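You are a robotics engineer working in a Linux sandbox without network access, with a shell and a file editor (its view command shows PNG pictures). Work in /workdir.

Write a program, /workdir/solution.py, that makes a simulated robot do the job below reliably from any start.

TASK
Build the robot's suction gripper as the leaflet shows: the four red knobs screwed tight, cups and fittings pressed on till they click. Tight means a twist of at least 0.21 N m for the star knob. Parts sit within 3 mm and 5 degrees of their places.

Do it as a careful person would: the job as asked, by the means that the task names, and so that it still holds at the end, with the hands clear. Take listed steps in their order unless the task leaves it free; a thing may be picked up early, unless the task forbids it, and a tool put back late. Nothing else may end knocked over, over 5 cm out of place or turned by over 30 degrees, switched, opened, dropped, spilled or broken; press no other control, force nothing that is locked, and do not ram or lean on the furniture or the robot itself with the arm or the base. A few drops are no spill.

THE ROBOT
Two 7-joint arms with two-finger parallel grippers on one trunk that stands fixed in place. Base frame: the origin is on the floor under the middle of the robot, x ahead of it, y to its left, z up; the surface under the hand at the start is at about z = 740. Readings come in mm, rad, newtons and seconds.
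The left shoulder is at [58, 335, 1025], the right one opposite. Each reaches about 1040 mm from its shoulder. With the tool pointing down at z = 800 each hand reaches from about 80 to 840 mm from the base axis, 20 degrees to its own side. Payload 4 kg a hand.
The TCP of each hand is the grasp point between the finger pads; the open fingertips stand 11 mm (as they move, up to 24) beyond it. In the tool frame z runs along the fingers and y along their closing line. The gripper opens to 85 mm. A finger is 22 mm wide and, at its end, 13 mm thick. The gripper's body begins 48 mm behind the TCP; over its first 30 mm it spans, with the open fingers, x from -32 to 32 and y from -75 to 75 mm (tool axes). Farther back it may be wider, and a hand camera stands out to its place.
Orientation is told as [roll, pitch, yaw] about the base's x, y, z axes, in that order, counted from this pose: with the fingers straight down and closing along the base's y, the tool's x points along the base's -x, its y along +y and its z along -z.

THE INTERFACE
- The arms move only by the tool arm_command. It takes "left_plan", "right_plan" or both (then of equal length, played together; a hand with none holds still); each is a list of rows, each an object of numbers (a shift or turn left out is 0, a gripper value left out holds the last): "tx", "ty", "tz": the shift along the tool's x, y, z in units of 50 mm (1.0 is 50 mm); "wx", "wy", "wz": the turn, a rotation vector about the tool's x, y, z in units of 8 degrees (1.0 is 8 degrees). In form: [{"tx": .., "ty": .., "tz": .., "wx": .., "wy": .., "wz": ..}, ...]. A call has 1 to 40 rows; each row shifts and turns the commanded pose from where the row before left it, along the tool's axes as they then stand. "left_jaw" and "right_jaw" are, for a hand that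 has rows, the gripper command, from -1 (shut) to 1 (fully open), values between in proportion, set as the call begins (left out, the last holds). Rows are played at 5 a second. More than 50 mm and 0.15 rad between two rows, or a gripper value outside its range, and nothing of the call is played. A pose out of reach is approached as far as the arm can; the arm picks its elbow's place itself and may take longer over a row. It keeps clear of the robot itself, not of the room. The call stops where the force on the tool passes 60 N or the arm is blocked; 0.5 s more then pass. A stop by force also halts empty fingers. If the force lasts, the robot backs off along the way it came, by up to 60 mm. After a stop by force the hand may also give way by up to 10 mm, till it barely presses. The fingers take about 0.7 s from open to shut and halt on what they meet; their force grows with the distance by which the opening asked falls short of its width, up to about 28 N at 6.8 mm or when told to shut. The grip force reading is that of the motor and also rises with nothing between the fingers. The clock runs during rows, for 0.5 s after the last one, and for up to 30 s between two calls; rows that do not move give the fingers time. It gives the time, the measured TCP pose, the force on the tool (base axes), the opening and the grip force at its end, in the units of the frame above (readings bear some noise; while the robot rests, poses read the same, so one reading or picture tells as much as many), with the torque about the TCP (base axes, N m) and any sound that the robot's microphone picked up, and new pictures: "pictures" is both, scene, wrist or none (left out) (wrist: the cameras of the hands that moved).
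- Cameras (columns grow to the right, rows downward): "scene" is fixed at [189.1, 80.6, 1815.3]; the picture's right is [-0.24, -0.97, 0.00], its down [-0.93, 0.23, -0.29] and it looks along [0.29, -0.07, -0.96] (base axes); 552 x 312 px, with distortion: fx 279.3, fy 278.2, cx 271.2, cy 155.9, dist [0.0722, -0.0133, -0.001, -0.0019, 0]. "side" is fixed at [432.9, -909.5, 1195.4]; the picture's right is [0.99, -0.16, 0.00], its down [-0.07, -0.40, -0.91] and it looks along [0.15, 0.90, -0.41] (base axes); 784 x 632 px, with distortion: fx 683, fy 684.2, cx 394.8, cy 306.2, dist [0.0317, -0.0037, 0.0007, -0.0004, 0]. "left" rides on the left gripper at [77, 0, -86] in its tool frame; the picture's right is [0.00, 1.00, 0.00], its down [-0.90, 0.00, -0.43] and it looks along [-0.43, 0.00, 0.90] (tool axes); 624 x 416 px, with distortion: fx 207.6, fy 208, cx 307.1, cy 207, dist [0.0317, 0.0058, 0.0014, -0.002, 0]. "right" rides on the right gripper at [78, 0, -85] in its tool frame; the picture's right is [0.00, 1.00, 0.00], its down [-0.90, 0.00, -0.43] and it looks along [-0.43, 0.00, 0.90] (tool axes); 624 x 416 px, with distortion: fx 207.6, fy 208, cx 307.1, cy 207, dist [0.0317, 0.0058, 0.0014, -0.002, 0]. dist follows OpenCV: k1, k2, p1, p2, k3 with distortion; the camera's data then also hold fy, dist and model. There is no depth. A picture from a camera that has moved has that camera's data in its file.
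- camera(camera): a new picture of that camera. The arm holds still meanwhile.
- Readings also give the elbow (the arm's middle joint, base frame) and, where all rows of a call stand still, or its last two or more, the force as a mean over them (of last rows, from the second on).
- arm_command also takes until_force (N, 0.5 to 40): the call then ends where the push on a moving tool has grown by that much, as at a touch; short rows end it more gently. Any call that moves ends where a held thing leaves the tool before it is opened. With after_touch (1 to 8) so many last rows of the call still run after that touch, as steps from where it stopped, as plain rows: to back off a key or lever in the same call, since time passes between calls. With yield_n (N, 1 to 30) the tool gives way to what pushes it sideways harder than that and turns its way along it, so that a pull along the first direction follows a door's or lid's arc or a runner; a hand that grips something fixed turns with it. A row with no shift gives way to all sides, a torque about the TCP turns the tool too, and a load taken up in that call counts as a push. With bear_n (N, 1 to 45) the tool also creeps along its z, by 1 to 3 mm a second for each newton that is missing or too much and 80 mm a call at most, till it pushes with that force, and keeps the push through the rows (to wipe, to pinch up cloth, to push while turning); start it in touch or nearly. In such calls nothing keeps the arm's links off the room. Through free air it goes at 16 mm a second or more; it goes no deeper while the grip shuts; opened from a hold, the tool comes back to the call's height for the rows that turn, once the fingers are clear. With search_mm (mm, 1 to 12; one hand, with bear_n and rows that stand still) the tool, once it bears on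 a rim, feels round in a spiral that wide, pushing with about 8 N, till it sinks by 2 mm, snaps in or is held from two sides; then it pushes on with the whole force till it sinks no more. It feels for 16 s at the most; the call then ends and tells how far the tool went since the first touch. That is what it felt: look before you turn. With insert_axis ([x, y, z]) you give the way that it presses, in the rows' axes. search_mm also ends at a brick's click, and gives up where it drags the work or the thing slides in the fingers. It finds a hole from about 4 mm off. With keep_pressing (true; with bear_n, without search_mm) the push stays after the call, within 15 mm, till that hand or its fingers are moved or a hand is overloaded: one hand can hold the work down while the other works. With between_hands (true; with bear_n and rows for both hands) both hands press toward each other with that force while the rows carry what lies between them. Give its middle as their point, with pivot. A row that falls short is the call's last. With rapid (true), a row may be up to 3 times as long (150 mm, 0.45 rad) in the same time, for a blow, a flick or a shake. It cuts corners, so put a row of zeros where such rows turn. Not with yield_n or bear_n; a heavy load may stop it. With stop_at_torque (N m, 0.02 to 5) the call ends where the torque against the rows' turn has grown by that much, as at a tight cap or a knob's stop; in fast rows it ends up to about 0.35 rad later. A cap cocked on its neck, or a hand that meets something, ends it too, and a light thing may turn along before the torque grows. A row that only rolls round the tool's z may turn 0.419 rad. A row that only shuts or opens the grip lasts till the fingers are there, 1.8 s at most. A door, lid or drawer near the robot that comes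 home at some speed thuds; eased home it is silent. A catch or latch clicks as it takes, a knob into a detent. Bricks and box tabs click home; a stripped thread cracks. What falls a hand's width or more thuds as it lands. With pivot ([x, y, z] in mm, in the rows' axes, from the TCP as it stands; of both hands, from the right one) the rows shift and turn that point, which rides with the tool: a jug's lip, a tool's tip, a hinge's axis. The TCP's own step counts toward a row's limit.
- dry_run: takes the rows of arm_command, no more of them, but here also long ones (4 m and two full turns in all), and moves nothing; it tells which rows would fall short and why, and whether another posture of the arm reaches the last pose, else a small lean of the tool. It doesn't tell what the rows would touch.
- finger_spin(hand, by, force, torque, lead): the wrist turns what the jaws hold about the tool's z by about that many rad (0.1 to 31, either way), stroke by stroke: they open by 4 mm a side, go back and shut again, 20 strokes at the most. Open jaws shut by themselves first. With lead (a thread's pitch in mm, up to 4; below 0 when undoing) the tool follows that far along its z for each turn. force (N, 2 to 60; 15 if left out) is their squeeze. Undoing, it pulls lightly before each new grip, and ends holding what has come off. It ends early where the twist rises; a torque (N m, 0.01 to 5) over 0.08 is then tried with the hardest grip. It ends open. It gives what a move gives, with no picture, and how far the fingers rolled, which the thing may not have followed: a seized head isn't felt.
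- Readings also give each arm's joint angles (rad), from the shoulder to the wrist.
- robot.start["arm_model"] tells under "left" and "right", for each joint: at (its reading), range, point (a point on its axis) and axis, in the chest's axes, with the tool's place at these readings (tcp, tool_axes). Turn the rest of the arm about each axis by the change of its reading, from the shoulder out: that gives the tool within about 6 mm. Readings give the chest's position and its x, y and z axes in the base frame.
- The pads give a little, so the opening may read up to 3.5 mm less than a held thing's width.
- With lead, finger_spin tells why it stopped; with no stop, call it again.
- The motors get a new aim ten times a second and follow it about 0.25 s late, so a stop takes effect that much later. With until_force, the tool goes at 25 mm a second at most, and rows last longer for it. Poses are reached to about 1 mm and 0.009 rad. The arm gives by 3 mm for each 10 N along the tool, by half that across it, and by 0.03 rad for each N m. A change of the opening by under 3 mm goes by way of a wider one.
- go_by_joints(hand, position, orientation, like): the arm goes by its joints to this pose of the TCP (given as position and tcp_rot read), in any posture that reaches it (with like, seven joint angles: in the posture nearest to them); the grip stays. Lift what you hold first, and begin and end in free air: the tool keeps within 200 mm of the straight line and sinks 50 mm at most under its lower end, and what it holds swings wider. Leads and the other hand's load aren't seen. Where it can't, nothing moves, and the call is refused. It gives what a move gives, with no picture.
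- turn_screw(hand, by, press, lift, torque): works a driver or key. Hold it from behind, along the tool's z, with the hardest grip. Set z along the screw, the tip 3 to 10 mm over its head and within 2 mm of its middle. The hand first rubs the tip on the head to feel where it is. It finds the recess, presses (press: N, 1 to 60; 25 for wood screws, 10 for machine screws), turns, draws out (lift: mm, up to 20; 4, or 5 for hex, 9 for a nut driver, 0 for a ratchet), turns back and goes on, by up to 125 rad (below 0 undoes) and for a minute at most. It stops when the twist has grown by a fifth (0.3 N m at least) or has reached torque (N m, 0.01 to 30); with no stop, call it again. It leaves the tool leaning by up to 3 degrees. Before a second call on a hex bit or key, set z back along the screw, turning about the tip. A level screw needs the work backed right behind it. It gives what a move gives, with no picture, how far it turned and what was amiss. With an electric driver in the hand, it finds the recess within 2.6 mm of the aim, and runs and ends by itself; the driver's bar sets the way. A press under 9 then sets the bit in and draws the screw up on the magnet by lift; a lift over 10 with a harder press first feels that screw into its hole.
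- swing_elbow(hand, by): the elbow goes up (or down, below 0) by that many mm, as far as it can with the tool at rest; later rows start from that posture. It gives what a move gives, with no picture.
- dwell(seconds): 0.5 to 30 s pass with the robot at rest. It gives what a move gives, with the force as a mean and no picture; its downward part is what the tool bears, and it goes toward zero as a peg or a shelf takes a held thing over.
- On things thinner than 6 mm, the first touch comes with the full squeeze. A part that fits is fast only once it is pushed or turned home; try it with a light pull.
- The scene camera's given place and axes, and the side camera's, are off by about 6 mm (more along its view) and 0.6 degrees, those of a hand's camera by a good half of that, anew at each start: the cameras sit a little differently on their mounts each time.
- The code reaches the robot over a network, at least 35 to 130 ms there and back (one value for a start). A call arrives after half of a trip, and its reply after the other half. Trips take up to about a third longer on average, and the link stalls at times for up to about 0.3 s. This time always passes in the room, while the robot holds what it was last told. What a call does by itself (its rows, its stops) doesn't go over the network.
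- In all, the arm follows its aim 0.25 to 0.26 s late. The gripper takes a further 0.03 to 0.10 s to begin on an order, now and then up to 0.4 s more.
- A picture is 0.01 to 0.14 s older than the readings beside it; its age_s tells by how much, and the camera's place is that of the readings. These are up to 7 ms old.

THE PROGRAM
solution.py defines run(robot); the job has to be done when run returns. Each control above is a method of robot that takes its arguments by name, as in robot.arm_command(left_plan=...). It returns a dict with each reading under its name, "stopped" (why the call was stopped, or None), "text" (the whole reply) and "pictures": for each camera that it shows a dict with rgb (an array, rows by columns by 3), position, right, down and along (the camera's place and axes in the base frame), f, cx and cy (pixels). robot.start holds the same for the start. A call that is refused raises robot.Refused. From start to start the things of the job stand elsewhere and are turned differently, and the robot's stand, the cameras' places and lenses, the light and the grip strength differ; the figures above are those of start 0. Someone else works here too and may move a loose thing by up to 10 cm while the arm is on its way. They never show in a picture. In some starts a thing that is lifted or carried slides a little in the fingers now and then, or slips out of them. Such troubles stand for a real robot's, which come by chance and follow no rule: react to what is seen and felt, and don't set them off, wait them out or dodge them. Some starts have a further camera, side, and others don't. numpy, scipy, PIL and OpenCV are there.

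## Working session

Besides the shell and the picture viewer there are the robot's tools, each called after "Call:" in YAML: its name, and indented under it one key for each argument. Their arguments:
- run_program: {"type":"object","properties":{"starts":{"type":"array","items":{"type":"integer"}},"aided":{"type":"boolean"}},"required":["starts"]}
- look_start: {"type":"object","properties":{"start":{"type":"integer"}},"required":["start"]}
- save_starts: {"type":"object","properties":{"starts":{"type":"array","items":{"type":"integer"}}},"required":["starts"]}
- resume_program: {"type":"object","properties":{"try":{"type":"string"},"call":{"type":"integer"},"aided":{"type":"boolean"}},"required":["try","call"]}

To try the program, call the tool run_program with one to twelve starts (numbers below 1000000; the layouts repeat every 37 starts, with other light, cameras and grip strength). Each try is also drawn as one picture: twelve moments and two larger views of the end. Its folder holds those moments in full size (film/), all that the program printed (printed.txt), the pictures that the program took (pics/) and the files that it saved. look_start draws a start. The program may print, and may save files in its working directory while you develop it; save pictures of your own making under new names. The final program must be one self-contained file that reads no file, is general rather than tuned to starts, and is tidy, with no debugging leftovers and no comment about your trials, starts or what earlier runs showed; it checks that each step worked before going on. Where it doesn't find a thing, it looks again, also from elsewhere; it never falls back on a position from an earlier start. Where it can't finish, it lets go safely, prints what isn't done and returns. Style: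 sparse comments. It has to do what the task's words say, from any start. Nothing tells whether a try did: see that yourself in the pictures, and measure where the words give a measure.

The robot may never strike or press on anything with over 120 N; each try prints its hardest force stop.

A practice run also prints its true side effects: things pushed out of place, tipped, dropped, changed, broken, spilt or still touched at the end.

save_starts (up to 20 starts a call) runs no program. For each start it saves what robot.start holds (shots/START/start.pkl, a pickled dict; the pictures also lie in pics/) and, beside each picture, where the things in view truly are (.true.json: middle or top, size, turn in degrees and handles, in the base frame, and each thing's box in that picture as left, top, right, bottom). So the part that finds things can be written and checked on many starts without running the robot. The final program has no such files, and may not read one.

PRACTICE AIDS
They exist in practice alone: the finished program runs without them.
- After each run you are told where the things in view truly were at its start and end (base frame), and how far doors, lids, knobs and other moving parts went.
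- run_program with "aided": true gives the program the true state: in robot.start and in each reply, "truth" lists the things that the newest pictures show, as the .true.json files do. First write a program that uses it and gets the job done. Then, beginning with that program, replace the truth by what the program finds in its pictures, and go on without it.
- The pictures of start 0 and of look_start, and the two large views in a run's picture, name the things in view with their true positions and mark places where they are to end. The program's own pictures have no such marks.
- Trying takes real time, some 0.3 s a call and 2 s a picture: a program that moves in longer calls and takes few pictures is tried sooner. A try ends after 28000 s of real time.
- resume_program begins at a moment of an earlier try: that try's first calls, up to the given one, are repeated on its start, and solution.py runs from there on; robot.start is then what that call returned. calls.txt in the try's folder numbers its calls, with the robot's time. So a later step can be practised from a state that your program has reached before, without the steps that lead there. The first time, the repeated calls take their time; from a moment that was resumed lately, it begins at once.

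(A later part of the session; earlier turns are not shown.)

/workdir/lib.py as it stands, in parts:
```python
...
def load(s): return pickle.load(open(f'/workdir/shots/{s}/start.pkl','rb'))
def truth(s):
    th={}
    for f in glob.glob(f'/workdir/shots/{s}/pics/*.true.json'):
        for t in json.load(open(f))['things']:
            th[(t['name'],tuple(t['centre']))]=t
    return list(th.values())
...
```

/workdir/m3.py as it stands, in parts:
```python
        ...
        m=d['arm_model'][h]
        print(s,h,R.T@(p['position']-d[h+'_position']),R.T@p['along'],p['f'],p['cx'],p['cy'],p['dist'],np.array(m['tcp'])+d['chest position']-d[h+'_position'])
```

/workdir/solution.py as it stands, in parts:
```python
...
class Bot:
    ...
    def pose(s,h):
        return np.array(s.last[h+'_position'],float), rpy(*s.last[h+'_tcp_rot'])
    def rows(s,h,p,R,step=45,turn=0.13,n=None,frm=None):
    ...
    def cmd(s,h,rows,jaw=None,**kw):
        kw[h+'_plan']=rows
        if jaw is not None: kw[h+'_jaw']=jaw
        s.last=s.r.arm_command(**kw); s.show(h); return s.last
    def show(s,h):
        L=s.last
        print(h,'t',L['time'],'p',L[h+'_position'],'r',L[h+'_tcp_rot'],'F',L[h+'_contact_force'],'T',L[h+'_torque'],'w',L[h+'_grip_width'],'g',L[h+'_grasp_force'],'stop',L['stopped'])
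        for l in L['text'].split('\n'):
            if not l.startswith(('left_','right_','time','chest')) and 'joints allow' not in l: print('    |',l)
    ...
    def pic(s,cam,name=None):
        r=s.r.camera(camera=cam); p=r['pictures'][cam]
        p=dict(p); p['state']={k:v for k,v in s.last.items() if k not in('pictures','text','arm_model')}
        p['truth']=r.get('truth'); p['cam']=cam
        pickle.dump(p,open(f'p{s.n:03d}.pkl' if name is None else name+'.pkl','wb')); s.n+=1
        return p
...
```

View /workdir/v/a.png

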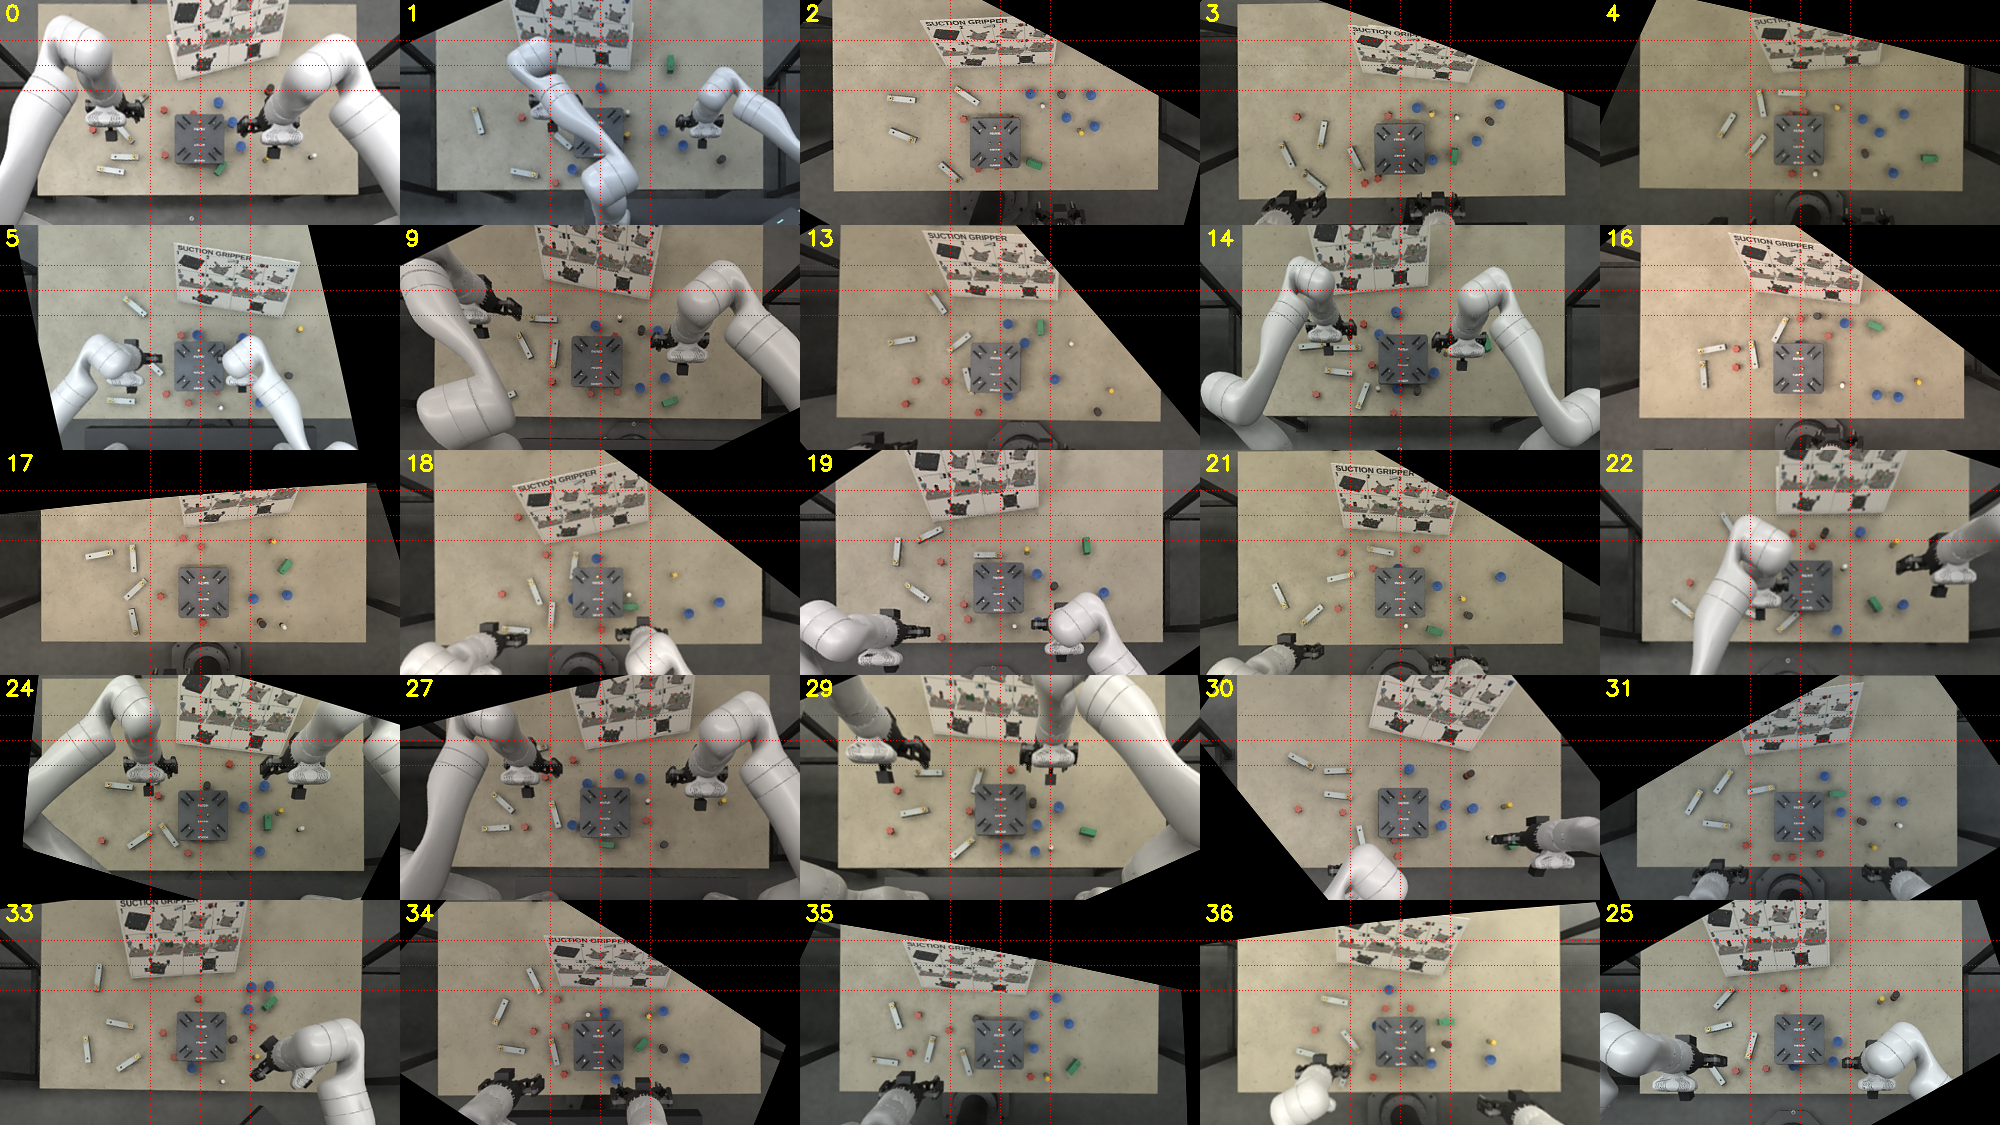

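```bash
cd /workdir; cat > f1.py <<'EOF'
from lib import *
from scipy.spatial.transform import Rotation as Rot
import itertools,sys
np.set_printoptions(suppress=True,precision=1,linewidth=200)
H=pickle.load(open('hubs.pkl','rb'))
HUB={s:np.array([round((h[0]-10)/50)*50+10,round(h[1]/50)*50,0.]) for s,h in H.items()}
HUB[33]=np.array([535,-468,-np.pi/4])
pickle.dump(HUB,open('hubs_true.pkl','wb'))
def tip(w): return np.sqrt(57.5**2-(w/2-5.7)**2)-33.1
def hand(w):
    t=tip(w);h=w/2;P=[]
    for s in np.arange(0,39,4.):
        for x in(-11,11): P+=[(x,h,t-s,0),(x,h+7,t-s,0)]
    for x in(-5.5,0,5.5): P+=[(x,h,t,0),(x,h+7,t,0)]
    for s in np.linspace(6,45,9):
        for k in(-1,0,1): P.append((k*(7+s/7.5),h+13+(s-6)*19/39,t-s,0))
    for k in(-1,1):
        P.append((k*7,h+26,t-50,6))
        for f in np.linspace(0,1,9): P.append((k*(7.5+6*f),(h+7.5)*(1-f)+13.2*f,(t-44.5)*(1-f)-77.5*f,6))
        for f in np.linspace(0,1,6): P.append((k*7,69-6*f,-41-47*f,7))
    P+=[(0,10,-67,19),(0,13,-85,30),(84,8,-99,22),(60,25,-152,22)]+[(-55,y,-b,0) for y in(0,18) for b in(84,103,122)]
    P+=[(0,0,-b,39) for b in(112,140,165,190)]+[(0,0,-b,48) for b in(230,270,310)]
    P=np.array(P,float);return np.vstack([P,P*[1,-1,1,1]])
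def sdf(P,c,half,r,R=None):
    q=P-c
    if R is not None: q=q@R
    q=abs(q)-[half[0]-r,half[1]-r,half[2]]
    d=np.hypot(np.maximum(q[...,0],0),np.maximum(q[...,1],0))+np.minimum(np.maximum(q[...,0],q[...,1]),0)-r
    return np.hypot(np.maximum(d,0),np.maximum(q[...,2],0))+np.minimum(np.maximum(d,q[...,2]),0)
Rz=lambda a:Rot.from_euler('z',a).as_matrix()
SC=[((0,0,54),(95,95,6),12),((0,0,4),(60,60,4),0),((0,0,24),(42,42,24),42),((0,0,-50),(2000,2000,50),0)]
for k in range(4):
    R=Rz(np.pi/4+k*np.pi/2);SC+=[(R@[84,0,63],(20,18,3),0,R),(R@[75,0,72],(4,4,12),4)]
RL=Rot.from_euler('y',30,degrees=True).as_matrix()
SC+=[(np.array([200,0,0])+RL@[50,0,140],(50,330,150),0,RL)]
G={'knob':(28,[12,18]),'cup':(40,[29]),'filter':(28,[8,16,24,32,38]),'silencer':(18,[8,16,24,34]),'sensor':(21,[8,16,24,32,42])}
def solve(kind,q,hub,rolls,gap):
    w,hs=G[kind];pts=hand(w+2*gap);t=tip(w)
    A=np.array(list(itertools.product(range(0,360,10),range(-40,80,5),rolls)))
    R=Rot.from_euler('ZYZ',A,degrees=True).as_matrix()@np.diag([-1,1,-1.])
    off=np.array([(px,0,t-s) for px in(-8,0,8) for s in(3,8)])
    best=[]
    Rh=Rz(hub[2]);S=[Rh.T@(np.array([60,y,1025-740.])-[hub[0],hub[1],0]) for y in(333,-333)]
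    for h in hs:
      for o in off:
        p=np.array([q[0],q[1],h])-R@o;W=p-R[:,:,2]*309.4
        reach=np.min([np.linalg.norm(W-s,axis=1) for s in S],0);ok=np.where(reach<730)[0]
        P=np.einsum('nij,kj->nki',R[ok],pts[:,:3])+p[ok,None]
        d=np.full(len(ok),99.)
        for j in (3,0):
            d=np.minimum(d,(sdf(P,*SC[j])-pts[:,3]).min(1));k=d>-4;P=P[k];ok=ok[k];d=d[k]
        if not len(ok): continue
        for s in SC: d=np.minimum(d,(sdf(P,*s)-pts[:,3]).min(1))
        i=d.argmax();best.append((round(d[i],1),A[ok[i]].tolist(),h,o.round().tolist(),round(reach[ok[i]])))
    return max(best) if best else None
for s in range(37):
    hub=HUB[s]
    for t in truth(s):
        q=Rz(hub[2]).T@(np.array(t['centre'])-[hub[0],hub[1],0]);k=t['name'].split()[1]
        if abs(q[:2]).max()<100 and k in G:
            a=solve(k,q,hub,[0],4)
            print(s,hub[:2],k,q[:2].round(),a,'' if a and a[0]>3 else solve(k,q,hub,[-30,-20,-10,10,20,30],3),flush=True)
EOF
time python3 f1.py
```

```text
2 [ 560. -100.] knob [ 81. -62.] (np.float64(4.2), [290, 65, 0], 18, [0.0, 0.0, 21.0], 704) 
4 [610. -50.] knob [95. 42.] (np.float64(-0.6), [80, 65, 0], 18, [8.0, 0.0, 21.0], 712) (np.float64(0.6), [80, 70, -20], 12, [-8.0, 0.0, 21.0], 713)
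4 [610. -50.] knob [-92.  16.] (np.float64(8.3), [170, 65, 0], 12, [-8.0, 0.0, 21.0], 379) 
5 [410.   0.] cup [ 76. -79.] (np.float64(10.7), [290, 65, 0], 29, [8.0, 0.0, 20.0], 544) 
6 [510.   0.] cup [-44. -85.] (np.float64(10.1), [270, 65, 0], 29, [8.0, 0.0, 20.0], 428) 
8 [560.   0.] knob [-86.  -5.] (np.float64(8.3), [180, 65, 0], 12, [-8.0, 0.0, 21.0], 371) 
10 [610. -50.] knob [-98.  69.] (np.float64(9.7), [180, 70, 0], 18, [-8.0, 0.0, 21.0], 375) 
11 [ 510. -100.] knob [-99. -15.] (np.float64(9.9), [180, 65, 0], 18, [-8.0, 0.0, 21.0], 255) 
11 [ 510. -100.] cup [-71.  58.] (np.float64(5.2), [170, 70, 0], 29, [8.0, 0.0, 20.0], 362) 
16 [ 610. -100.] cup [85.  5.] None None
17 [610.  50.] cup [-79. -60.] (np.float64(7.5), [180, 65, 0], 29, [8.0, 0.0, 20.0], 385) 
17 [610.  50.] cup [72. 43.] None (np.float64(-2.0), [80, 70, -20], 29, [8.0, 0.0, 20.0], 698)
18 [ 560. -150.] cup [-25.  98.] (np.float64(13.3), [90, 50, 0], 29, [8.0, 0.0, 20.0], 495) 
21 [610.   0.] cup [93.  8.] None None
21 [610.   0.] cup [-73. -56.] (np.float64(5.2), [180, 70, 0], 29, [8.0, 0.0, 20.0], 356) 
22 [510.   0.] knob [81. -3.] (np.float64(-17.0), [300, 70, 0], 12, [0.0, 0.0, 21.0], 707) (np.float64(-2.2), [40, 40, -30], 18, [8.0, 0.0, 21.0], 728)
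22 [510.   0.] cup [-56. -84.] (np.float64(9.6), [270, 65, 0], 29, [8.0, 0.0, 20.0], 416) 
23 [510.   0.] cup [-7. 93.] (np.float64(11.6), [90, 60, 0], 29, [8.0, 0.0, 20.0], 456) 
23 [510.   0.] cup [ -9. -86.] (np.float64(10.6), [270, 65, 0], 29, [8.0, 0.0, 20.0], 461) 
25 [ 560. -100.] cup [-98.  25.] (np.float64(13.3), [180, 50, 0], 29, [8.0, 0.0, 20.0], 300) 
25 [ 560. -100.] knob [97. 59.] (np.float64(3.8), [180, -10, 0], 18, [-8.0, 0.0, 21.0], 726) 
26 [510.  50.] cup [-88. -29.] (np.float64(11.0), [180, 65, 0], 29, [8.0, 0.0, 20.0], 341) 
29 [410.   0.] sensor [-69. -81.] (np.float64(7.3), [270, 70, 0], 32, [8.0, 0.0, 21.0], 323) 
35 [ 560. -150.] filter [95. 92.] (np.float64(12.8), [70, 65, 0], 32, [8.0, 0.0, 21.0], 717) 
35 [ 560. -150.] silencer [ 69. -39.] (np.float64(-2.8), [280, 70, 0], 24, [8.0, 0.0, 21.0], 663) (np.float64(-1.9), [290, 75, 20], 34, [8.0, 0.0, 21.0], 720)
36 [560. 100.] cup [60. 90.] (np.float64(11.0), [90, 65, 0], 29, [8.0, 0.0, 20.0], 595) 
real	0m54.027s
user	0m50.091s
sys	0m3.476s
```

```bash
mkdir -p /workdir/src; cd /workdir/src; cat > a_geo.py <<'EOF'
"""Builds the suction gripper: booms, knobs, cups, filter, ejector, silencer, sensor."""
import itertools
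from collections import namedtuple

import cv2
import numpy as np
from scipy.ndimage import map_coordinates
from scipy.optimize import least_squares, minimize
from scipy.spatial.transform import Rotation

TABLE = 740.0
UP = np.array([0.0, 0.0, 1.0])
TOOL_DOWN = np.diag([-1.0, 1.0, -1.0])


class Trouble(Exception):
    """A step did not work."""


# ---------------------------------------------------------------- geometry

def turn(vector):
    return Rotation.from_rotvec(vector).as_matrix()


def turn_z(angle):
    return turn(UP * angle)


def turn_vector(matrix):
    return Rotation.from_matrix(matrix).as_rotvec()


def frame(position=(0, 0, 0), axes=np.eye(3)):
    pose = np.eye(4)
    pose[:3, :3], pose[:3, 3] = axes, position
    return pose


def shifted(pose, shift):
    return frame(pose[:3, 3] + shift, pose[:3, :3])


def at_height(pose, z):
    return frame((*pose[:2, 3], z), pose[:3, :3])


def inverse(pose):
    return frame(-pose[:3, :3].T @ pose[:3, 3], pose[:3, :3].T)


def apply(pose, points):
    return np.asarray(points, float) @ pose[:3, :3].T + pose[:3, 3]


def heading(angle):
    return np.array([np.cos(angle), np.sin(angle), 0.0])


def bearing(vector):
    return np.arctan2(vector[1], vector[0])


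def wrap(angle):
    return (angle + np.pi) % (2 * np.pi) - np.pi


def length(vector):
    return np.linalg.norm(vector, axis=-1)


def tool_axes(yaw, lean=(0, 0, 0)):
    return turn(lean) @ turn_z(yaw) @ TOOL_DOWN


def yaw_and_lean(axes):
    lean = np.cross(-UP, axes[:, 2])
    lean *= np.arccos(np.clip(-axes[2, 2], -1, 1)) / (length(lean) + 1e-12)
    return bearing((turn(-lean) @ axes @ TOOL_DOWN)[:, 0]), lean


EOF
cat > c_cam.py <<'EOF'
# ---------------------------------------------------------------- pictures

class View:
    """A picture with its camera. A hand's camera is placed from the tool's pose and its mount."""

    def __init__(self, picture, arm=None):
        self.rgb = np.ascontiguousarray(picture["rgb"])
        self.focal = np.array([picture["f"], picture.get("fy", picture["f"])])
        self.centre = np.array([picture["cx"], picture["cy"]])
        self.dist = np.array(picture.get("dist", np.zeros(5)), float)
        axes = np.array([picture[k] for k in ("right", "down", "along")], float).T
        self.given = frame(picture["position"], turn(turn_vector(axes)))
        self.arm = arm
        if arm:
            self.tool, self.opening = arm.pose, arm.opening

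    @property
    def pose(self):
        return self.tool @ self.arm.mount if self.arm else self.given

    def project(self, points, pose=None):
        local = apply(inverse(self.pose if pose is None else pose), points)
        depth = np.maximum(local[..., 2], 1.0)
        x, y = local[..., 0] / depth, local[..., 1] / depth
        k1, k2, p1, p2, k3 = self.dist
        r2 = np.minimum(x * x + y * y, 4.0)
        gain = 1 + r2 * (k1 + r2 * (k2 + r2 * k3))
        u = x * gain + 2 * p1 * x * y + p2 * (r2 + 2 * x * x)
        v = y * gain + 2 * p2 * x * y + p1 * (r2 + 2 * y * y)
        return np.clip(np.stack([u, v], -1) * self.focal + self.centre, -9e3, 9e3)

    def onto(self, pixel, z):
        """The point at height z that a pixel shows."""
        normal = (np.asarray(pixel, float) - self.centre) / self.focal
        ray = cv2.undistortPoints(normal.reshape(1, 1, 2), np.eye(3), self.dist).ravel()
        pose = self.pose
        ray = pose[:3, :3] @ np.append(ray, 1)
        return pose[:3, 3] + ray * (z - pose[2, 3]) / min(ray[2], -0.05)

    def sample(self, image, points):
        pixels = self.project(points).astype(np.float32)
        return cv2.remap(image, pixels[..., 0], pixels[..., 1], cv2.INTER_LINEAR)

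    def table_and_dark(self):
        image = cv2.GaussianBlur(self.rgb, (0, 0), 1).astype(np.float32) + 2
        value = image.mean(2)
        bright = value > cv2.threshold(value.astype(np.uint8), 0, 1, cv2.THRESH_OTSU)[0]
        tint = image / value[..., None]
        value /= np.median(value[bright])
        table = (length(tint - np.median(tint[bright], 0)) < 0.07) & (value > 0.6)
        return table.astype(np.float32), (~table & (value > 0.22) & (value < 0.8)).astype(np.float32)


def spot_plate(views):
    """The rough pose of the hub: a dark square with table all round it."""
    xs, ys = np.arange(0, 1100, 5.0), np.arange(-1000, 1000, 5.0)
    grid = np.stack(np.broadcast_arrays(xs[:, None], ys, TABLE + PLATE_TOP), -1)
    light = sum(view.sample(np.subtract(*view.table_and_dark()), grid) for view in views)
    x, y = np.mgrid[-180:181:5, -180:181:5]

    def mean_over(mask):
        return cv2.filter2D(light, -1, mask / mask.sum())

    found = []
    for yaw in np.radians(np.arange(-45, 45, 3)):
        a, b = x * np.cos(yaw) + y * np.sin(yaw), y * np.cos(yaw) - x * np.sin(yaw)
        out = np.maximum(abs(a), abs(b))
        sides = [mean_over((out > 98) & (out < 128) & (side == out)) for side in (a, -a, b, -b)]
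        score = (np.mean(sides, 0) + np.min(sides, 0)) / 2 - mean_over(out < 92)
        i, j = np.unravel_index(score.argmax(), score.shape)
        found.append((score[i, j], xs[i], ys[j], yaw))
    score, x, y, yaw = max(found)
    return frame((x, y, TABLE), turn_z(yaw)) if score > 1.5 else None


def plate_outline(eye):
    """Points on the plate's outline as seen from eye, and their outward normals (hub frame)."""
    points, normals = [], []
    for side in range(4):
        normal = heading(side * np.pi / 2)
        if abs(eye @ normal - PLATE_HALF - 5) < 12:
            continue
        z = PLATE_UNDER if eye @ normal > PLATE_HALF else PLATE_TOP
        for along in np.linspace(-80, 80, 41):
            points.append(normal * PLATE_HALF + np.cross(UP, normal) * along + UP * z)
            normals.append(normal)
    return np.array(points), np.array(normals)


def find_edges(view, pose, points, normals, reach):
    """Where the picture steps from plate to table near these points, with the step's direction."""
    pixels = view.project(points, pose)
    along = view.project(points + np.cross(normals, UP), pose) - pixels
    along /= length(along)[:, None] + 1e-9
    across = along[:, ::-1] * [1, -1]
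    across *= np.sign(((view.project(points + normals, pose) - pixels) * across).sum(1))[:, None]
    steps = np.arange(-reach - 3, reach + 3.01, 0.25)
    grey = view.rgb.mean(2)
    spots = pixels[:, None] + steps[:, None] * across[:, None]
    profile = np.mean([map_coordinates(grey, (spots + k * along[:, None]).T[::-1], order=1, cval=np.nan).T
                       for k in (-1, 0, 1)], 0)
    slope = np.nan_to_num(profile[:, 6:] - profile[:, :-6])
    rows = np.arange(len(slope))
    peak = slope[:, 9:-9].argmax(1) + 9
    near = np.arange(-6, 7)
    weight = slope[rows[:, None], peak[:, None] + near]
    weight = np.maximum(weight - slope[rows, peak][:, None] / 2, 0) + 1e-9
    offset = steps[peak + 3] + weight @ near / weight.sum(1) / 4
    inner, outer = profile[rows, peak - 6], profile[rows, peak + 12]
    good = np.isfinite(profile).all(1) & (inner > 0.2 * outer) & (inner < 0.8 * outer) & (outer > 50)
    return points[good], (pixels + offset[:, None] * across)[good], across[good]


def calibrate(hub, views):
    """Fits the hub's pose and the hand cameras' mounts to the plate's edges in all the views."""
    arms = sorted({view.arm for view in views}, key=lambda arm: arm.name)

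    def unpack(x):
        mounts = {arm: arm.given_mount @ frame(d[:3], turn(d[3:] / 100))
                  for arm, d in zip(arms, x[3:].reshape(-1, 6))}
        return hub @ frame((x[0], x[1], 0), turn_z(x[2] / 100)), mounts

    def misses(x, edges):
        place, mounts = unpack(x)
        return np.concatenate(
            [((view.project(points, inverse(place) @ view.tool @ mounts[view.arm]) - pixels) * across).sum(1)
             for view, (points, pixels, across) in zip(views, edges)]
            + [x[3:] * np.tile([0.14] * 3 + [0.8] * 3, len(arms))])

    x = np.zeros(3 + 6 * len(arms))
    for reach in (20, 12, 6, 3, 2, 2):
        place, mounts = unpack(x)
        poses = [inverse(place) @ view.tool @ mounts[view.arm] for view in views]
        edges = [find_edges(view, pose, *plate_outline(pose[:3, 3]), reach) for view, pose in zip(views, poses)]
        fit = least_squares(misses, x, loss="soft_l1", f_scale=0.2, args=(edges,))
        x = fit.x
    if (abs(fit.fun) < 0.5).sum() < 35 * len(views):
        return None
    place, mounts = unpack(x)
    for arm in arms:
        arm.mount = mounts[arm]
    return place


def face_filter_side(hub, views):
    """Turns the hub's frame so that its x points to the large brass pin."""
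    def brass(pose):
        top = apply(pose, [[(60 + x, y, PLATE_TOP + 9) for x in (-3, 0, 3) for y in (-3, 0, 3)]])
        colours = np.array([view.sample(view.rgb, top).mean((0, 1)) for view in views]) + 10
        return np.mean(np.log(colours[:, 0] / colours[:, 2]))

    return max((hub @ frame(axes=turn_z(k * np.pi / 2)) for k in range(4)), key=brass)


EOF
cat > e_arm.py <<'EOF'
# ---------------------------------------------------------------- arms

class Link:
    """Calls to the robot; keeps the last readings and the sounds heard."""

    def __init__(self, robot):
        self.robot, self.state, self.sounds = robot, robot.start, []

    def call(self, control, **arguments):
        try:
            reply = getattr(self.robot, control)(**arguments)
        except self.robot.Refused as refusal:
            raise Trouble(f"{control} was refused: {refusal}")
        if "left_position" in reply:
            self.state = reply
        self.sounds += [line for line in reply["text"].splitlines() if line.startswith("heard")]
        return reply

    def heard(self, *words):
        return any(word in line for line in self.sounds for word in words)


class Arm:
    REACH = 726.0

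    def __init__(self, link, name):
        self.link, self.name = link, name
        self.side = 1 if name == "left" else -1
        model = link.state["arm_model"][name]
        chest = frame(link.state["chest position"], np.array(link.state["chest axes"]).T)
        self.shoulder = apply(chest, model["point"][1])
        self.wrist_length = length(np.subtract(model["point"][5], model["tcp"]))
        self.aim = self.pose
        self.given_mount = self.mount = inverse(self.pose) @ View(link.state["pictures"][name]).given
        self.parked = False

    def read(self, what):
        return np.array(self.link.state[f"{self.name}_{what}"], float)

    @property
    def pose(self):
        return frame(self.read("position"), Rotation.from_euler("xyz", self.read("tcp_rot")).as_matrix() @ TOOL_DOWN)

    @property
    def opening(self):
        return float(self.read("grip_width"))

    def spare_reach(self, poses):
        wrist = poses[..., :3, 3] - poses[..., :3, 2] * self.wrist_length
        distance = length(wrist - self.shoulder)
        return np.minimum(self.REACH - distance, distance - 260)

    def easy_yaw(self, position):
        """The yaw at which the last joint is in the middle of its range."""
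        return bearing(position - self.shoulder) + self.side * 2.3

    def wrist_strain(self, pose):
        return wrap(yaw_and_lean(pose[:3, :3])[0] - self.easy_yaw(pose[:3, 3]))

    def within_reach(self, pose):
        """The pose, drawn towards the shoulder until it can be reached."""
        inward = -heading(bearing(pose[:3, 3] - self.shoulder))
        for _ in range(80):
            if self.spare_reach(pose) > 8:
                break
            pose = shifted(pose, inward * 10)
        return pose

    def between(self, start, goal, step, swing=0.13):
        """Poses from start to goal; the yaw goes the way round that the wrist allows."""
        (yaw0, lean0), (yaw1, lean1) = yaw_and_lean(start[:3, :3]), yaw_and_lean(goal[:3, :3])
        way = goal[:3, 3] - start[:3, 3]
        spin = wrap(yaw1 - yaw0)
        if abs(spin) > 0.5:
            spin = (self.wrist_strain(goal) - self.wrist_strain(start)
                    + wrap(self.easy_yaw(goal[:3, 3]) - self.easy_yaw(start[:3, 3])))
        count = int(max(length(way) / step, (abs(spin) + length(lean1 - lean0)) / swing) + 0.999) or 1
        return [frame(start[:3, 3] + way * f, tool_axes(yaw0 + spin * f, lean0 + (lean1 - lean0) * f))
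                for f in np.arange(1, count + 1) / count]

    def path(self, goals, step=40, swing=0.13):
        poses = [self.aim]
        for goal in goals:
            poses += self.between(poses[-1], goal, step, swing)
        return poses

    @staticmethod
    def rows(poses):
        steps = [inverse(a) @ b for a, b in zip(poses, poses[1:])]
        return [dict(zip(("tx", "ty", "tz", "wx", "wy", "wz"),
                         map(float, (*s[:3, 3] / 50, *np.degrees(turn_vector(s[:3, :3])) / 8)))) for s in steps]

    def can_follow(self, goals):
        for coarse in (1, 2, 4, 8):
            rows = self.rows(self.path(goals, 120 * coarse, 0.35 * coarse))
            if len(rows) <= 40:
                break
        try:
            return "every row is in reach" in self.link.call("dry_run", **{f"{self.name}_plan": rows})["text"]
        except Trouble:
            return False

    def play(self, rows, opening=None, **options):
        self.parked = False
        if opening is not None:
            options[f"{self.name}_jaw"] = float(np.clip(opening / 42.5 - 1, -1, 1))
        return self.link.call("arm_command", **{f"{self.name}_plan": rows}, **options)

    def move(self, *goals, step=40, opening=None, **options):
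        """Goes through the goals; tells whether it got to the last one."""
        poses = self.path(goals, step)
        for first in range(0, len(poses) - 1, 40):
            stretch = poses[first:first + 41]
            reply = self.play(self.rows(stretch), opening, **options)
            if reply["stopped"] and "as was asked" in reply["stopped"]:
                origin, way = stretch[-2][:3, 3], stretch[-1][:3, 3] - stretch[-2][:3, 3]
                way /= length(way) + 1e-9
                self.aim = frame(origin + way * (way @ (self.pose[:3, 3] - origin)), stretch[-1][:3, :3])
                return False
            if reply["stopped"] or length(self.pose[:3, 3] - stretch[-1][:3, 3]) > 25 or "as far as" in reply["text"]:
                self.aim = self.pose
                return False
            self.aim = stretch[-1]
        return True

    def set_jaws(self, opening):
        self.play([{}], opening)
        return self.opening

    def look(self):
        reply = self.play([{}, {}], pictures="wrist")
        return View(reply["pictures"][self.name], self)

    def park(self):
        if not self.parked:
            spot = np.array([self.shoulder[0] + 300, self.side * 520, TABLE + 320])
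            rest = frame(spot, tool_axes(self.easy_yaw(spot) - self.side))
            self.move(at_height(self.aim, max(self.aim[2, 3], spot[2] - 40)), rest)
            self.parked = True


EOF
cat > b_tmp.py <<'EOF'
PLATE_HALF, PLATE_UNDER, PLATE_TOP = 95.0, 48.0, 60.0
EOF
cat > dev.py <<'EOF'


# ---- development wrapper
import pickle, time
np.set_printoptions(suppress=True, precision=2, linewidth=200)
_look, _n = Arm.look, [0]
def _save(self, *a, **k):
    v = _look(self, *a, **k)
    pickle.dump(dict(pic=self.link.state['pictures'][self.name], tool=v.tool, opening=v.opening, arm=self.name, mount=self.mount,
                     given=self.given_mount, truth=self.link.state.get('truth')), open(f'v{_n[0]:03d}.pkl', 'wb'))
    _n[0] += 1
    return v
Arm.look = _save
_call = Link.call
_log = open('log.txt', 'w')
def _logged(self, control, **a):
    r = _call(self, control, **a)
    h = a.get('hand') or ('left' if 'left_plan' in a else 'right')
    opts = {k: (round(v, 2) if isinstance(v, float) else v) for k, v in a.items() if not k.endswith('plan')}
    if 'left_position' in r:
        _log.write(f"{r['time']} {control[:6]} {h[0]} n{len(a.get(h + '_plan', []))} {opts} p{r[h + '_position']} r{r[h + '_tcp_rot']} F{r[h + '_contact_force']} Tz{r[h + '_torque'][2]} w{r[h + '_grip_width']} j{np.round(r[h + '_joint angles'], 1).tolist()} v{_n[0]}\n")
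    for l in r['text'].split('\n'):
        if not l.startswith(('left_', 'right_', 'time', 'chest')) and 'joints allow' not in l and l.strip(): _log.write('    | ' + l[:260] + '\n')
    _log.flush()
    return r
Link.call = _logged
EOF
cat > t_survey.py <<'EOF'
def run(robot):
    t0=time.time()
    link = Link(robot); arms = [Arm(link, n) for n in ('left', 'right')]
    hub = spot_plate([View(p) for n, p in robot.start['pictures'].items() if n != 'side'])
    print('rough', hub[:2, 3], bearing(hub[:3, 0]))
    able = [a for a in arms if a.spare_reach(frame(hub[:3, 3] + UP * 130, TOOL_DOWN)) > 0]
    views = []
    for arm in able:
        for o in arms:
            if o is not arm: o.park()
        easy = arm.easy_yaw(hub[:3, 3]); arm.move(at_height(arm.aim,1040))
        for off, z in ((-2.35, 200), (-0.8, 150), (0.8, 200), (2.35, 150), (0, 250)):
            yaw = easy + off * arm.side
            arm.move(arm.within_reach(frame(hub[:3, 3] + UP * z + heading(yaw) * (z - 190) * -0.6, tool_axes(yaw))), opening=85)
            views.append(arm.look())
    hub = face_filter_side(calibrate(hub, views), views)
    print('hub', hub[:2, 3], bearing(hub[:3, 0]), [(inverse(a.given_mount) @ a.mount)[:3, 3] for a in able])
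    pickle.dump(hub, open('hub.pkl', 'wb')); pickle.dump({a.name:a.mount for a in arms}, open('mounts.pkl', 'wb'))
    for side in (-1, 1):
        for y in (60, 270, 480):
            spot = apply(hub, (80, side * y, 300))
            arm = max(able, key=lambda a: a.side * side)
            for o in arms:
                if o is not arm: o.park()
            yaw = bearing(hub[:3, 1] * side)
            arm.move(at_height(arm.aim,1040),arm.within_reach(frame(spot, tool_axes(yaw))))
            arm.look()
    print('real',time.time()-t0,'sim',link.state['time'])
EOF
cat a_geo.py b_tmp.py c_cam.py e_arm.py dev.py t_survey.py > ../solution.py
```

```text
(no output)
```

Call:
run_program:
  starts: [1,2,16,33]
  aided: true

```text
start 1: the program ran to its end; ended at 33 s after 24 calls; force stops 0; side effects: none; picture: runs/016_start1/film.png
truly, at the start (base frame, mm): gripper boom middle [265.0, 697.0, 755.0], turned -101.0 degrees; gripper boom middle [399.0, 555.0, 755.0], turned 48.0 degrees; gripper boom middle [583.0, 592.0, 755.0], turned 169.0 degrees; gripper boom middle [473.0, 879.0, 755.0], turned 16.0 degrees; star knob middle [484.0, 707.0, 750.0], turned 33.0 degrees; bellows cup middle [277.0, 506.0, 755.0], turned -96.0 degrees; star knob middle [227.0, 575.0, 750.0], turned 147.0 degrees; bellows cup middle [428.0, 153.0, 755.0], turned -157.0 degrees; star knob middle [280.0, 422.0, 750.0], turned -50.0 degrees; bellows cup middle [368.0, 74.0, 755.0], turned 97.0 degrees; star knob middle [530.0, 537.0, 750.0], turned 157.0 degrees; bellows cup middle [594.0, 395.0, 755.0], turned 101.0 degrees; vacuum filter middle [314.0, -77.0, 761.0], turned -4.0 degrees; vacuum ejector middle [689.0, 121.0, 760.0], turned 179.0 degrees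; exhaust silencer middle [497.0, 289.0, 759.0], turned -91.0 degrees; panel sensor middle [407.0, 291.0, 763.0], turned -10.0 degrees
truly, at the end (base frame, mm): gripper boom middle [265.0, 697.0, 755.0], turned -101.0 degrees; gripper boom middle [399.0, 555.0, 755.0], turned 48.0 degrees; gripper boom middle [583.0, 592.0, 755.0], turned 169.0 degrees; gripper boom middle [473.0, 879.0, 755.0], turned 16.0 degrees; star knob middle [484.0, 707.0, 750.0], turned 33.0 degrees; bellows cup middle [277.0, 506.0, 755.0], turned -96.0 degrees; star knob middle [227.0, 575.0, 750.0], turned 147.0 degrees; bellows cup middle [428.0, 153.0, 755.0], turned -157.0 degrees; star knob middle [280.0, 422.0, 750.0], turned -50.0 degrees; bellows cup middle [368.0, 74.0, 755.0], turned 97.0 degrees; star knob middle [530.0, 537.0, 750.0], turned 157.0 degrees; bellows cup middle [594.0, 395.0, 755.0], turned 101.0 degrees; vacuum filter middle [314.0, -77.0, 761.0], turned -4.0 degrees; vacuum ejector middle [689.0, 121.0, 760.0], turned 179.0 degrees; exhaust silencer middle [497.0, 289.0, 759.0], turned -91.0 degrees; panel sensor middle [407.0, 291.0, 763.0], turned -10.0 degrees
rough [410. 395.] -0.05235987755982989
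hub [409.68 399.96] -0.0037694050151492603 [array([ 0.51, -0.75, -2.87])]
real 47.980979919433594 sim 33.0

start 2: the program ran to its end; ended at 85 s after 37 calls; force stops 0; side effects: none; picture: runs/016_start2/film.png
truly, at the start (base frame, mm): gripper boom middle [428.0, 82.0, 755.0], turned -131.0 degrees; gripper boom middle [720.0, 273.0, 755.0], turned 84.0 degrees; gripper boom middle [576.0, 269.0, 755.0], turned -112.0 degrees; gripper boom middle [733.0, 17.0, 755.0], turned 55.0 degrees; star knob middle [641.0, -162.0, 750.0], turned 114.0 degrees; bellows cup middle [737.0, -470.0, 755.0], turned 42.0 degrees; star knob middle [445.0, -29.0, 750.0], turned -90.0 degrees; bellows cup middle [615.0, -484.0, 755.0], turned 158.0 degrees; star knob middle [641.0, 30.0, 750.0], turned 20.0 degrees; bellows cup middle [650.0, -374.0, 755.0], turned 136.0 degrees; star knob middle [455.0, -101.0, 750.0], turned -23.0 degrees; bellows cup middle [742.0, -234.0, 755.0], turned 90.0 degrees; vacuum filter middle [737.0, -355.0, 761.0], turned 98.0 degrees; vacuum ejector middle [465.0, -248.0, 760.0], turned 70.0 degrees; exhaust silencer middle [695.0, -281.0, 759.0], turned -25.0 degrees; panel sensor middle [592.0, -430.0, 763.0], turned -171.0 degrees
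truly, at the end (base frame, mm): gripper boom middle [428.0, 82.0, 755.0], turned -131.0 degrees; gripper boom middle [720.0, 273.0, 755.0], turned 84.0 degrees; gripper boom middle [576.0, 269.0, 755.0], turned -112.0 degrees; gripper boom middle [733.0, 17.0, 755.0], turned 55.0 degrees; star knob middle [641.0, -162.0, 750.0], turned 114.0 degrees; bellows cup middle [737.0, -470.0, 755.0], turned 42.0 degrees; star knob middle [445.0, -29.0, 750.0], turned -90.0 degrees; bellows cup middle [615.0, -484.0, 755.0], turned 158.0 degrees; star knob middle [641.0, 30.0, 750.0], turned 20.0 degrees; bellows cup middle [650.0, -374.0, 755.0], turned 136.0 degrees; star knob middle [455.0, -101.0, 750.0], turned -23.0 degrees; bellows cup middle [742.0, -234.0, 755.0], turned 90.0 degrees; vacuum filter middle [737.0, -355.0, 761.0], turned 98.0 degrees; vacuum ejector middle [465.0, -248.0, 760.0], turned 70.0 degrees; exhaust silencer middle [695.0, -281.0, 759.0], turned -25.0 degrees; panel sensor middle [592.0, -430.0, 763.0], turned -171.0 degrees
rough [555. -95.] -0.05235987755982989
hub [ 559.91 -100.03] -0.00033124122143750394 [array([-2.73,  0.11, -4.56]), array([-0.54,  3.8 ,  1.78])]
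real 105.33901619911194 sim 85.2

start 16: the program ran to its end; ended at 83 s after 37 calls; force stops 0; side effects: none; picture: runs/016_start16/film.png
truly, at the start (base frame, mm): gripper boom middle [677.0, 254.0, 755.0], turned 101.0 degrees; gripper boom middle [756.0, -17.0, 755.0], turned -28.0 degrees; gripper boom middle [577.0, 285.0, 755.0], turned 5.0 degrees; gripper boom middle [655.0, 88.0, 755.0], turned 10.0 degrees; star knob middle [606.0, 156.0, 750.0], turned -173.0 degrees; bellows cup middle [502.0, -399.0, 755.0], turned -154.0 degrees; star knob middle [679.0, 155.0, 750.0], turned 25.0 degrees; bellows cup middle [695.0, -95.0, 755.0], turned 72.0 degrees; star knob middle [731.0, -208.0, 750.0], turned -22.0 degrees; bellows cup middle [494.0, -482.0, 755.0], turned 114.0 degrees; star knob middle [798.0, -97.0, 750.0], turned -25.0 degrees; bellows cup middle [781.0, -273.0, 755.0], turned 117.0 degrees; vacuum filter middle [809.0, -165.0, 761.0], turned -14.0 degrees; vacuum ejector middle [770.0, -392.0, 760.0], turned 67.0 degrees; exhaust silencer middle [538.0, -265.0, 759.0], turned -28.0 degrees; panel sensor middle [554.0, -559.0, 763.0], turned 59.0 degrees
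truly, at the end (base frame, mm): gripper boom middle [677.0, 254.0, 755.0], turned 101.0 degrees; gripper boom middle [756.0, -17.0, 755.0], turned -28.0 degrees; gripper boom middle [577.0, 285.0, 755.0], turned 5.0 degrees; gripper boom middle [655.0, 88.0, 755.0], turned 10.0 degrees; star knob middle [606.0, 156.0, 750.0], turned -173.0 degrees; bellows cup middle [502.0, -399.0, 755.0], turned -154.0 degrees; star knob middle [679.0, 155.0, 750.0], turned 25.0 degrees; bellows cup middle [695.0, -95.0, 755.0], turned 72.0 degrees; star knob middle [731.0, -208.0, 750.0], turned -22.0 degrees; bellows cup middle [494.0, -482.0, 755.0], turned 114.0 degrees; star knob middle [798.0, -97.0, 750.0], turned -25.0 degrees; bellows cup middle [781.0, -273.0, 755.0], turned 117.0 degrees; vacuum filter middle [809.0, -165.0, 761.0], turned -14.0 degrees; vacuum ejector middle [770.0, -392.0, 760.0], turned 67.0 degrees; exhaust silencer middle [538.0, -265.0, 759.0], turned -28.0 degrees; panel sensor middle [554.0, -559.0, 763.0], turned 59.0 degrees
rough [ 605. -105.] 0.0
hub [ 609.97 -100.08] 0.00012965281237605592 [array([ 0.43,  4.86, -1.66]), array([-1.53,  2.58, -5.83])]
real 97.89721345901489 sim 82.8

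start 33: the program ran to its end; ended at 33 s after 24 calls; force stops 0; side effects: none; picture: runs/016_start33/film.png
truly, at the start (base frame, mm): gripper boom middle [669.0, -195.0, 755.0], turned -101.0 degrees; gripper boom middle [823.0, -110.0, 755.0], turned -38.0 degrees; gripper boom middle [803.0, -276.0, 755.0], turned -146.0 degrees; gripper boom middle [998.0, -343.0, 755.0], turned 129.0 degrees; star knob middle [658.0, -374.0, 750.0], turned 107.0 degrees; bellows cup middle [487.0, -680.0, 755.0], turned 23.0 degrees; star knob middle [657.0, -570.0, 750.0], turned 142.0 degrees; bellows cup middle [476.0, -358.0, 755.0], turned 101.0 degrees; star knob middle [423.0, -648.0, 750.0], turned 88.0 degrees; bellows cup middle [541.0, -749.0, 755.0], turned 101.0 degrees; star knob middle [557.0, -338.0, 750.0], turned -63.0 degrees; bellows cup middle [496.0, -803.0, 755.0], turned -137.0 degrees; vacuum filter middle [444.0, -556.0, 761.0], turned -57.0 degrees; vacuum ejector middle [444.0, -760.0, 760.0], turned 87.0 degrees; exhaust silencer middle [353.0, -409.0, 759.0], turned 18.0 degrees; panel sensor middle [331.0, -571.0, 763.0], turned -99.0 degrees
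truly, at the end (base frame, mm): gripper boom middle [669.0, -195.0, 755.0], turned -101.0 degrees; gripper boom middle [823.0, -110.0, 755.0], turned -38.0 degrees; gripper boom middle [803.0, -276.0, 755.0], turned -146.0 degrees; gripper boom middle [998.0, -343.0, 755.0], turned 129.0 degrees; star knob middle [658.0, -374.0, 750.0], turned 107.0 degrees; bellows cup middle [487.0, -680.0, 755.0], turned 23.0 degrees; star knob middle [657.0, -570.0, 750.0], turned 142.0 degrees; bellows cup middle [476.0, -358.0, 755.0], turned 101.0 degrees; star knob middle [423.0, -648.0, 750.0], turned 88.0 degrees; bellows cup middle [541.0, -749.0, 755.0], turned 101.0 degrees; star knob middle [557.0, -338.0, 750.0], turned -63.0 degrees; bellows cup middle [496.0, -803.0, 755.0], turned -137.0 degrees; vacuum filter middle [444.0, -556.0, 761.0], turned -57.0 degrees; vacuum ejector middle [444.0, -760.0, 760.0], turned 87.0 degrees; exhaust silencer middle [353.0, -409.0, 759.0], turned 18.0 degrees; panel sensor middle [331.0, -571.0, 763.0], turned -99.0 degrees
rough [ 535. -465.] 0.7330382858376184
hub [ 537.08 -466.85] -0.7851150149246647 [array([-3.17, -2.67, -0.15])]
real 49.79871463775635 sim 33.3
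```

```bash
cd /workdir; ls runs | tail -4; grep -h "|" runs/01[6-9]*/log.txt | sort | uniq -c | head -20
```

```text
016_start1
016_start16
016_start2
016_start33
      1     | left hand out of reach, approached as far as the arm can: row 1 (row 1: joint 6, 7 at its end (1 is at the shoulder); short by 11.0 mm and 0.0 rad)
      1     | left hand out of reach, approached as far as the arm can: row 1 (row 1: joint 6, 7 at its end (1 is at the shoulder); short by 16.0 mm and 0.122 rad)
      1     | left hand out of reach, approached as far as the arm can: row 1 (row 1: joint 6, 7 at its end (1 is at the shoulder); short by 20.0 mm and 0.0 rad)
      1     | left hand out of reach, approached as far as the arm can: row 1 (row 1: joint 6, 7 at its end (1 is at the shoulder); short by 24.0 mm and 0.0 rad)
      1     | left hand out of reach, approached as far as the arm can: row 1 (row 1: joint 6, 7 at its end (1 is at the shoulder); short by 25.0 mm and 0.0 rad)
      1     | left hand out of reach, approached as far as the arm can: row 1 (row 1: joint 6, 7 at its end (1 is at the shoulder); short by 28.0 mm and 0.0 rad)
      1     | left hand out of reach, approached as far as the arm can: row 1 (row 1: joint 6, 7 at its end (1 is at the shoulder); short by 3.0 mm and 0.122 rad)
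      1     | left hand out of reach, approached as far as the arm can: row 1 (row 1: joint 6, 7 at its end (1 is at the shoulder); short by 5.0 mm and 0.122 rad)
      1     | left hand out of reach, approached as far as the arm can: row 12 (row 12: joint 6, 7 at its end (1 is at the shoulder); short by 3.0 mm and 0.07 rad)
      1     | left hand out of reach, approached as far as the arm can: row 2 (row 2: joint 6, 7 at its end (1 is at the shoulder); short by 37.0 mm and 0.0 rad)
      1     | right hand out of reach, approached as far as the arm can: row 1 (row 1: joint 6, 7 at its end (1 is at the shoulder); short by 12.0 mm and 0.0 rad)
      1     | right hand out of reach, approached as far as the arm can: row 1 (row 1: joint 6, 7 at its end (1 is at the shoulder); short by 2.0 mm and 0.122 rad)
      1     | right hand out of reach, approached as far as the arm can: row 1 (row 1: joint 6, 7 at its end (1 is at the shoulder); short by 20.0 mm and 0.0 rad)
      1     | right hand out of reach, approached as far as the arm can: row 1 (row 1: joint 6, 7 at its end (1 is at the shoulder); short by 21.0 mm and 0.0 rad)
      1     | right hand out of reach, approached as far as the arm can: row 1 (row 1: joint 6, 7 at its end (1 is at the shoulder); short by 24.0 mm and 0.0 rad)
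      1     | right hand out of reach, approached as far as the arm can: row 1 (row 1: joint 6, 7 at its end (1 is at the shoulder); short by 3.0 mm and 0.122 rad)
      1     | right hand out of reach, approached as far as the arm can: row 1 (row 1: joint 6, 7 at its end (1 is at the shoulder); short by 9.0 mm and 0.0 rad)
      1     | right hand out of reach, approached as far as the arm can: row 1 (row 1: joint 6, 7 at its end (1 is at the shoulder); short by 9.0 mm and 0.122 rad)
      1     | right hand out of reach, approached as far as the arm can: row 2 (row 2: joint 6, 7 at its end (1 is at the shoulder); short by 34.0 mm and 0.0 rad)
      1     | right hand out of reach, approached as far as the arm can: row 9 (row 9: joint 6, 7 at its end (1 is at the shoulder); short by 5.0 mm and 0.14 rad)
```

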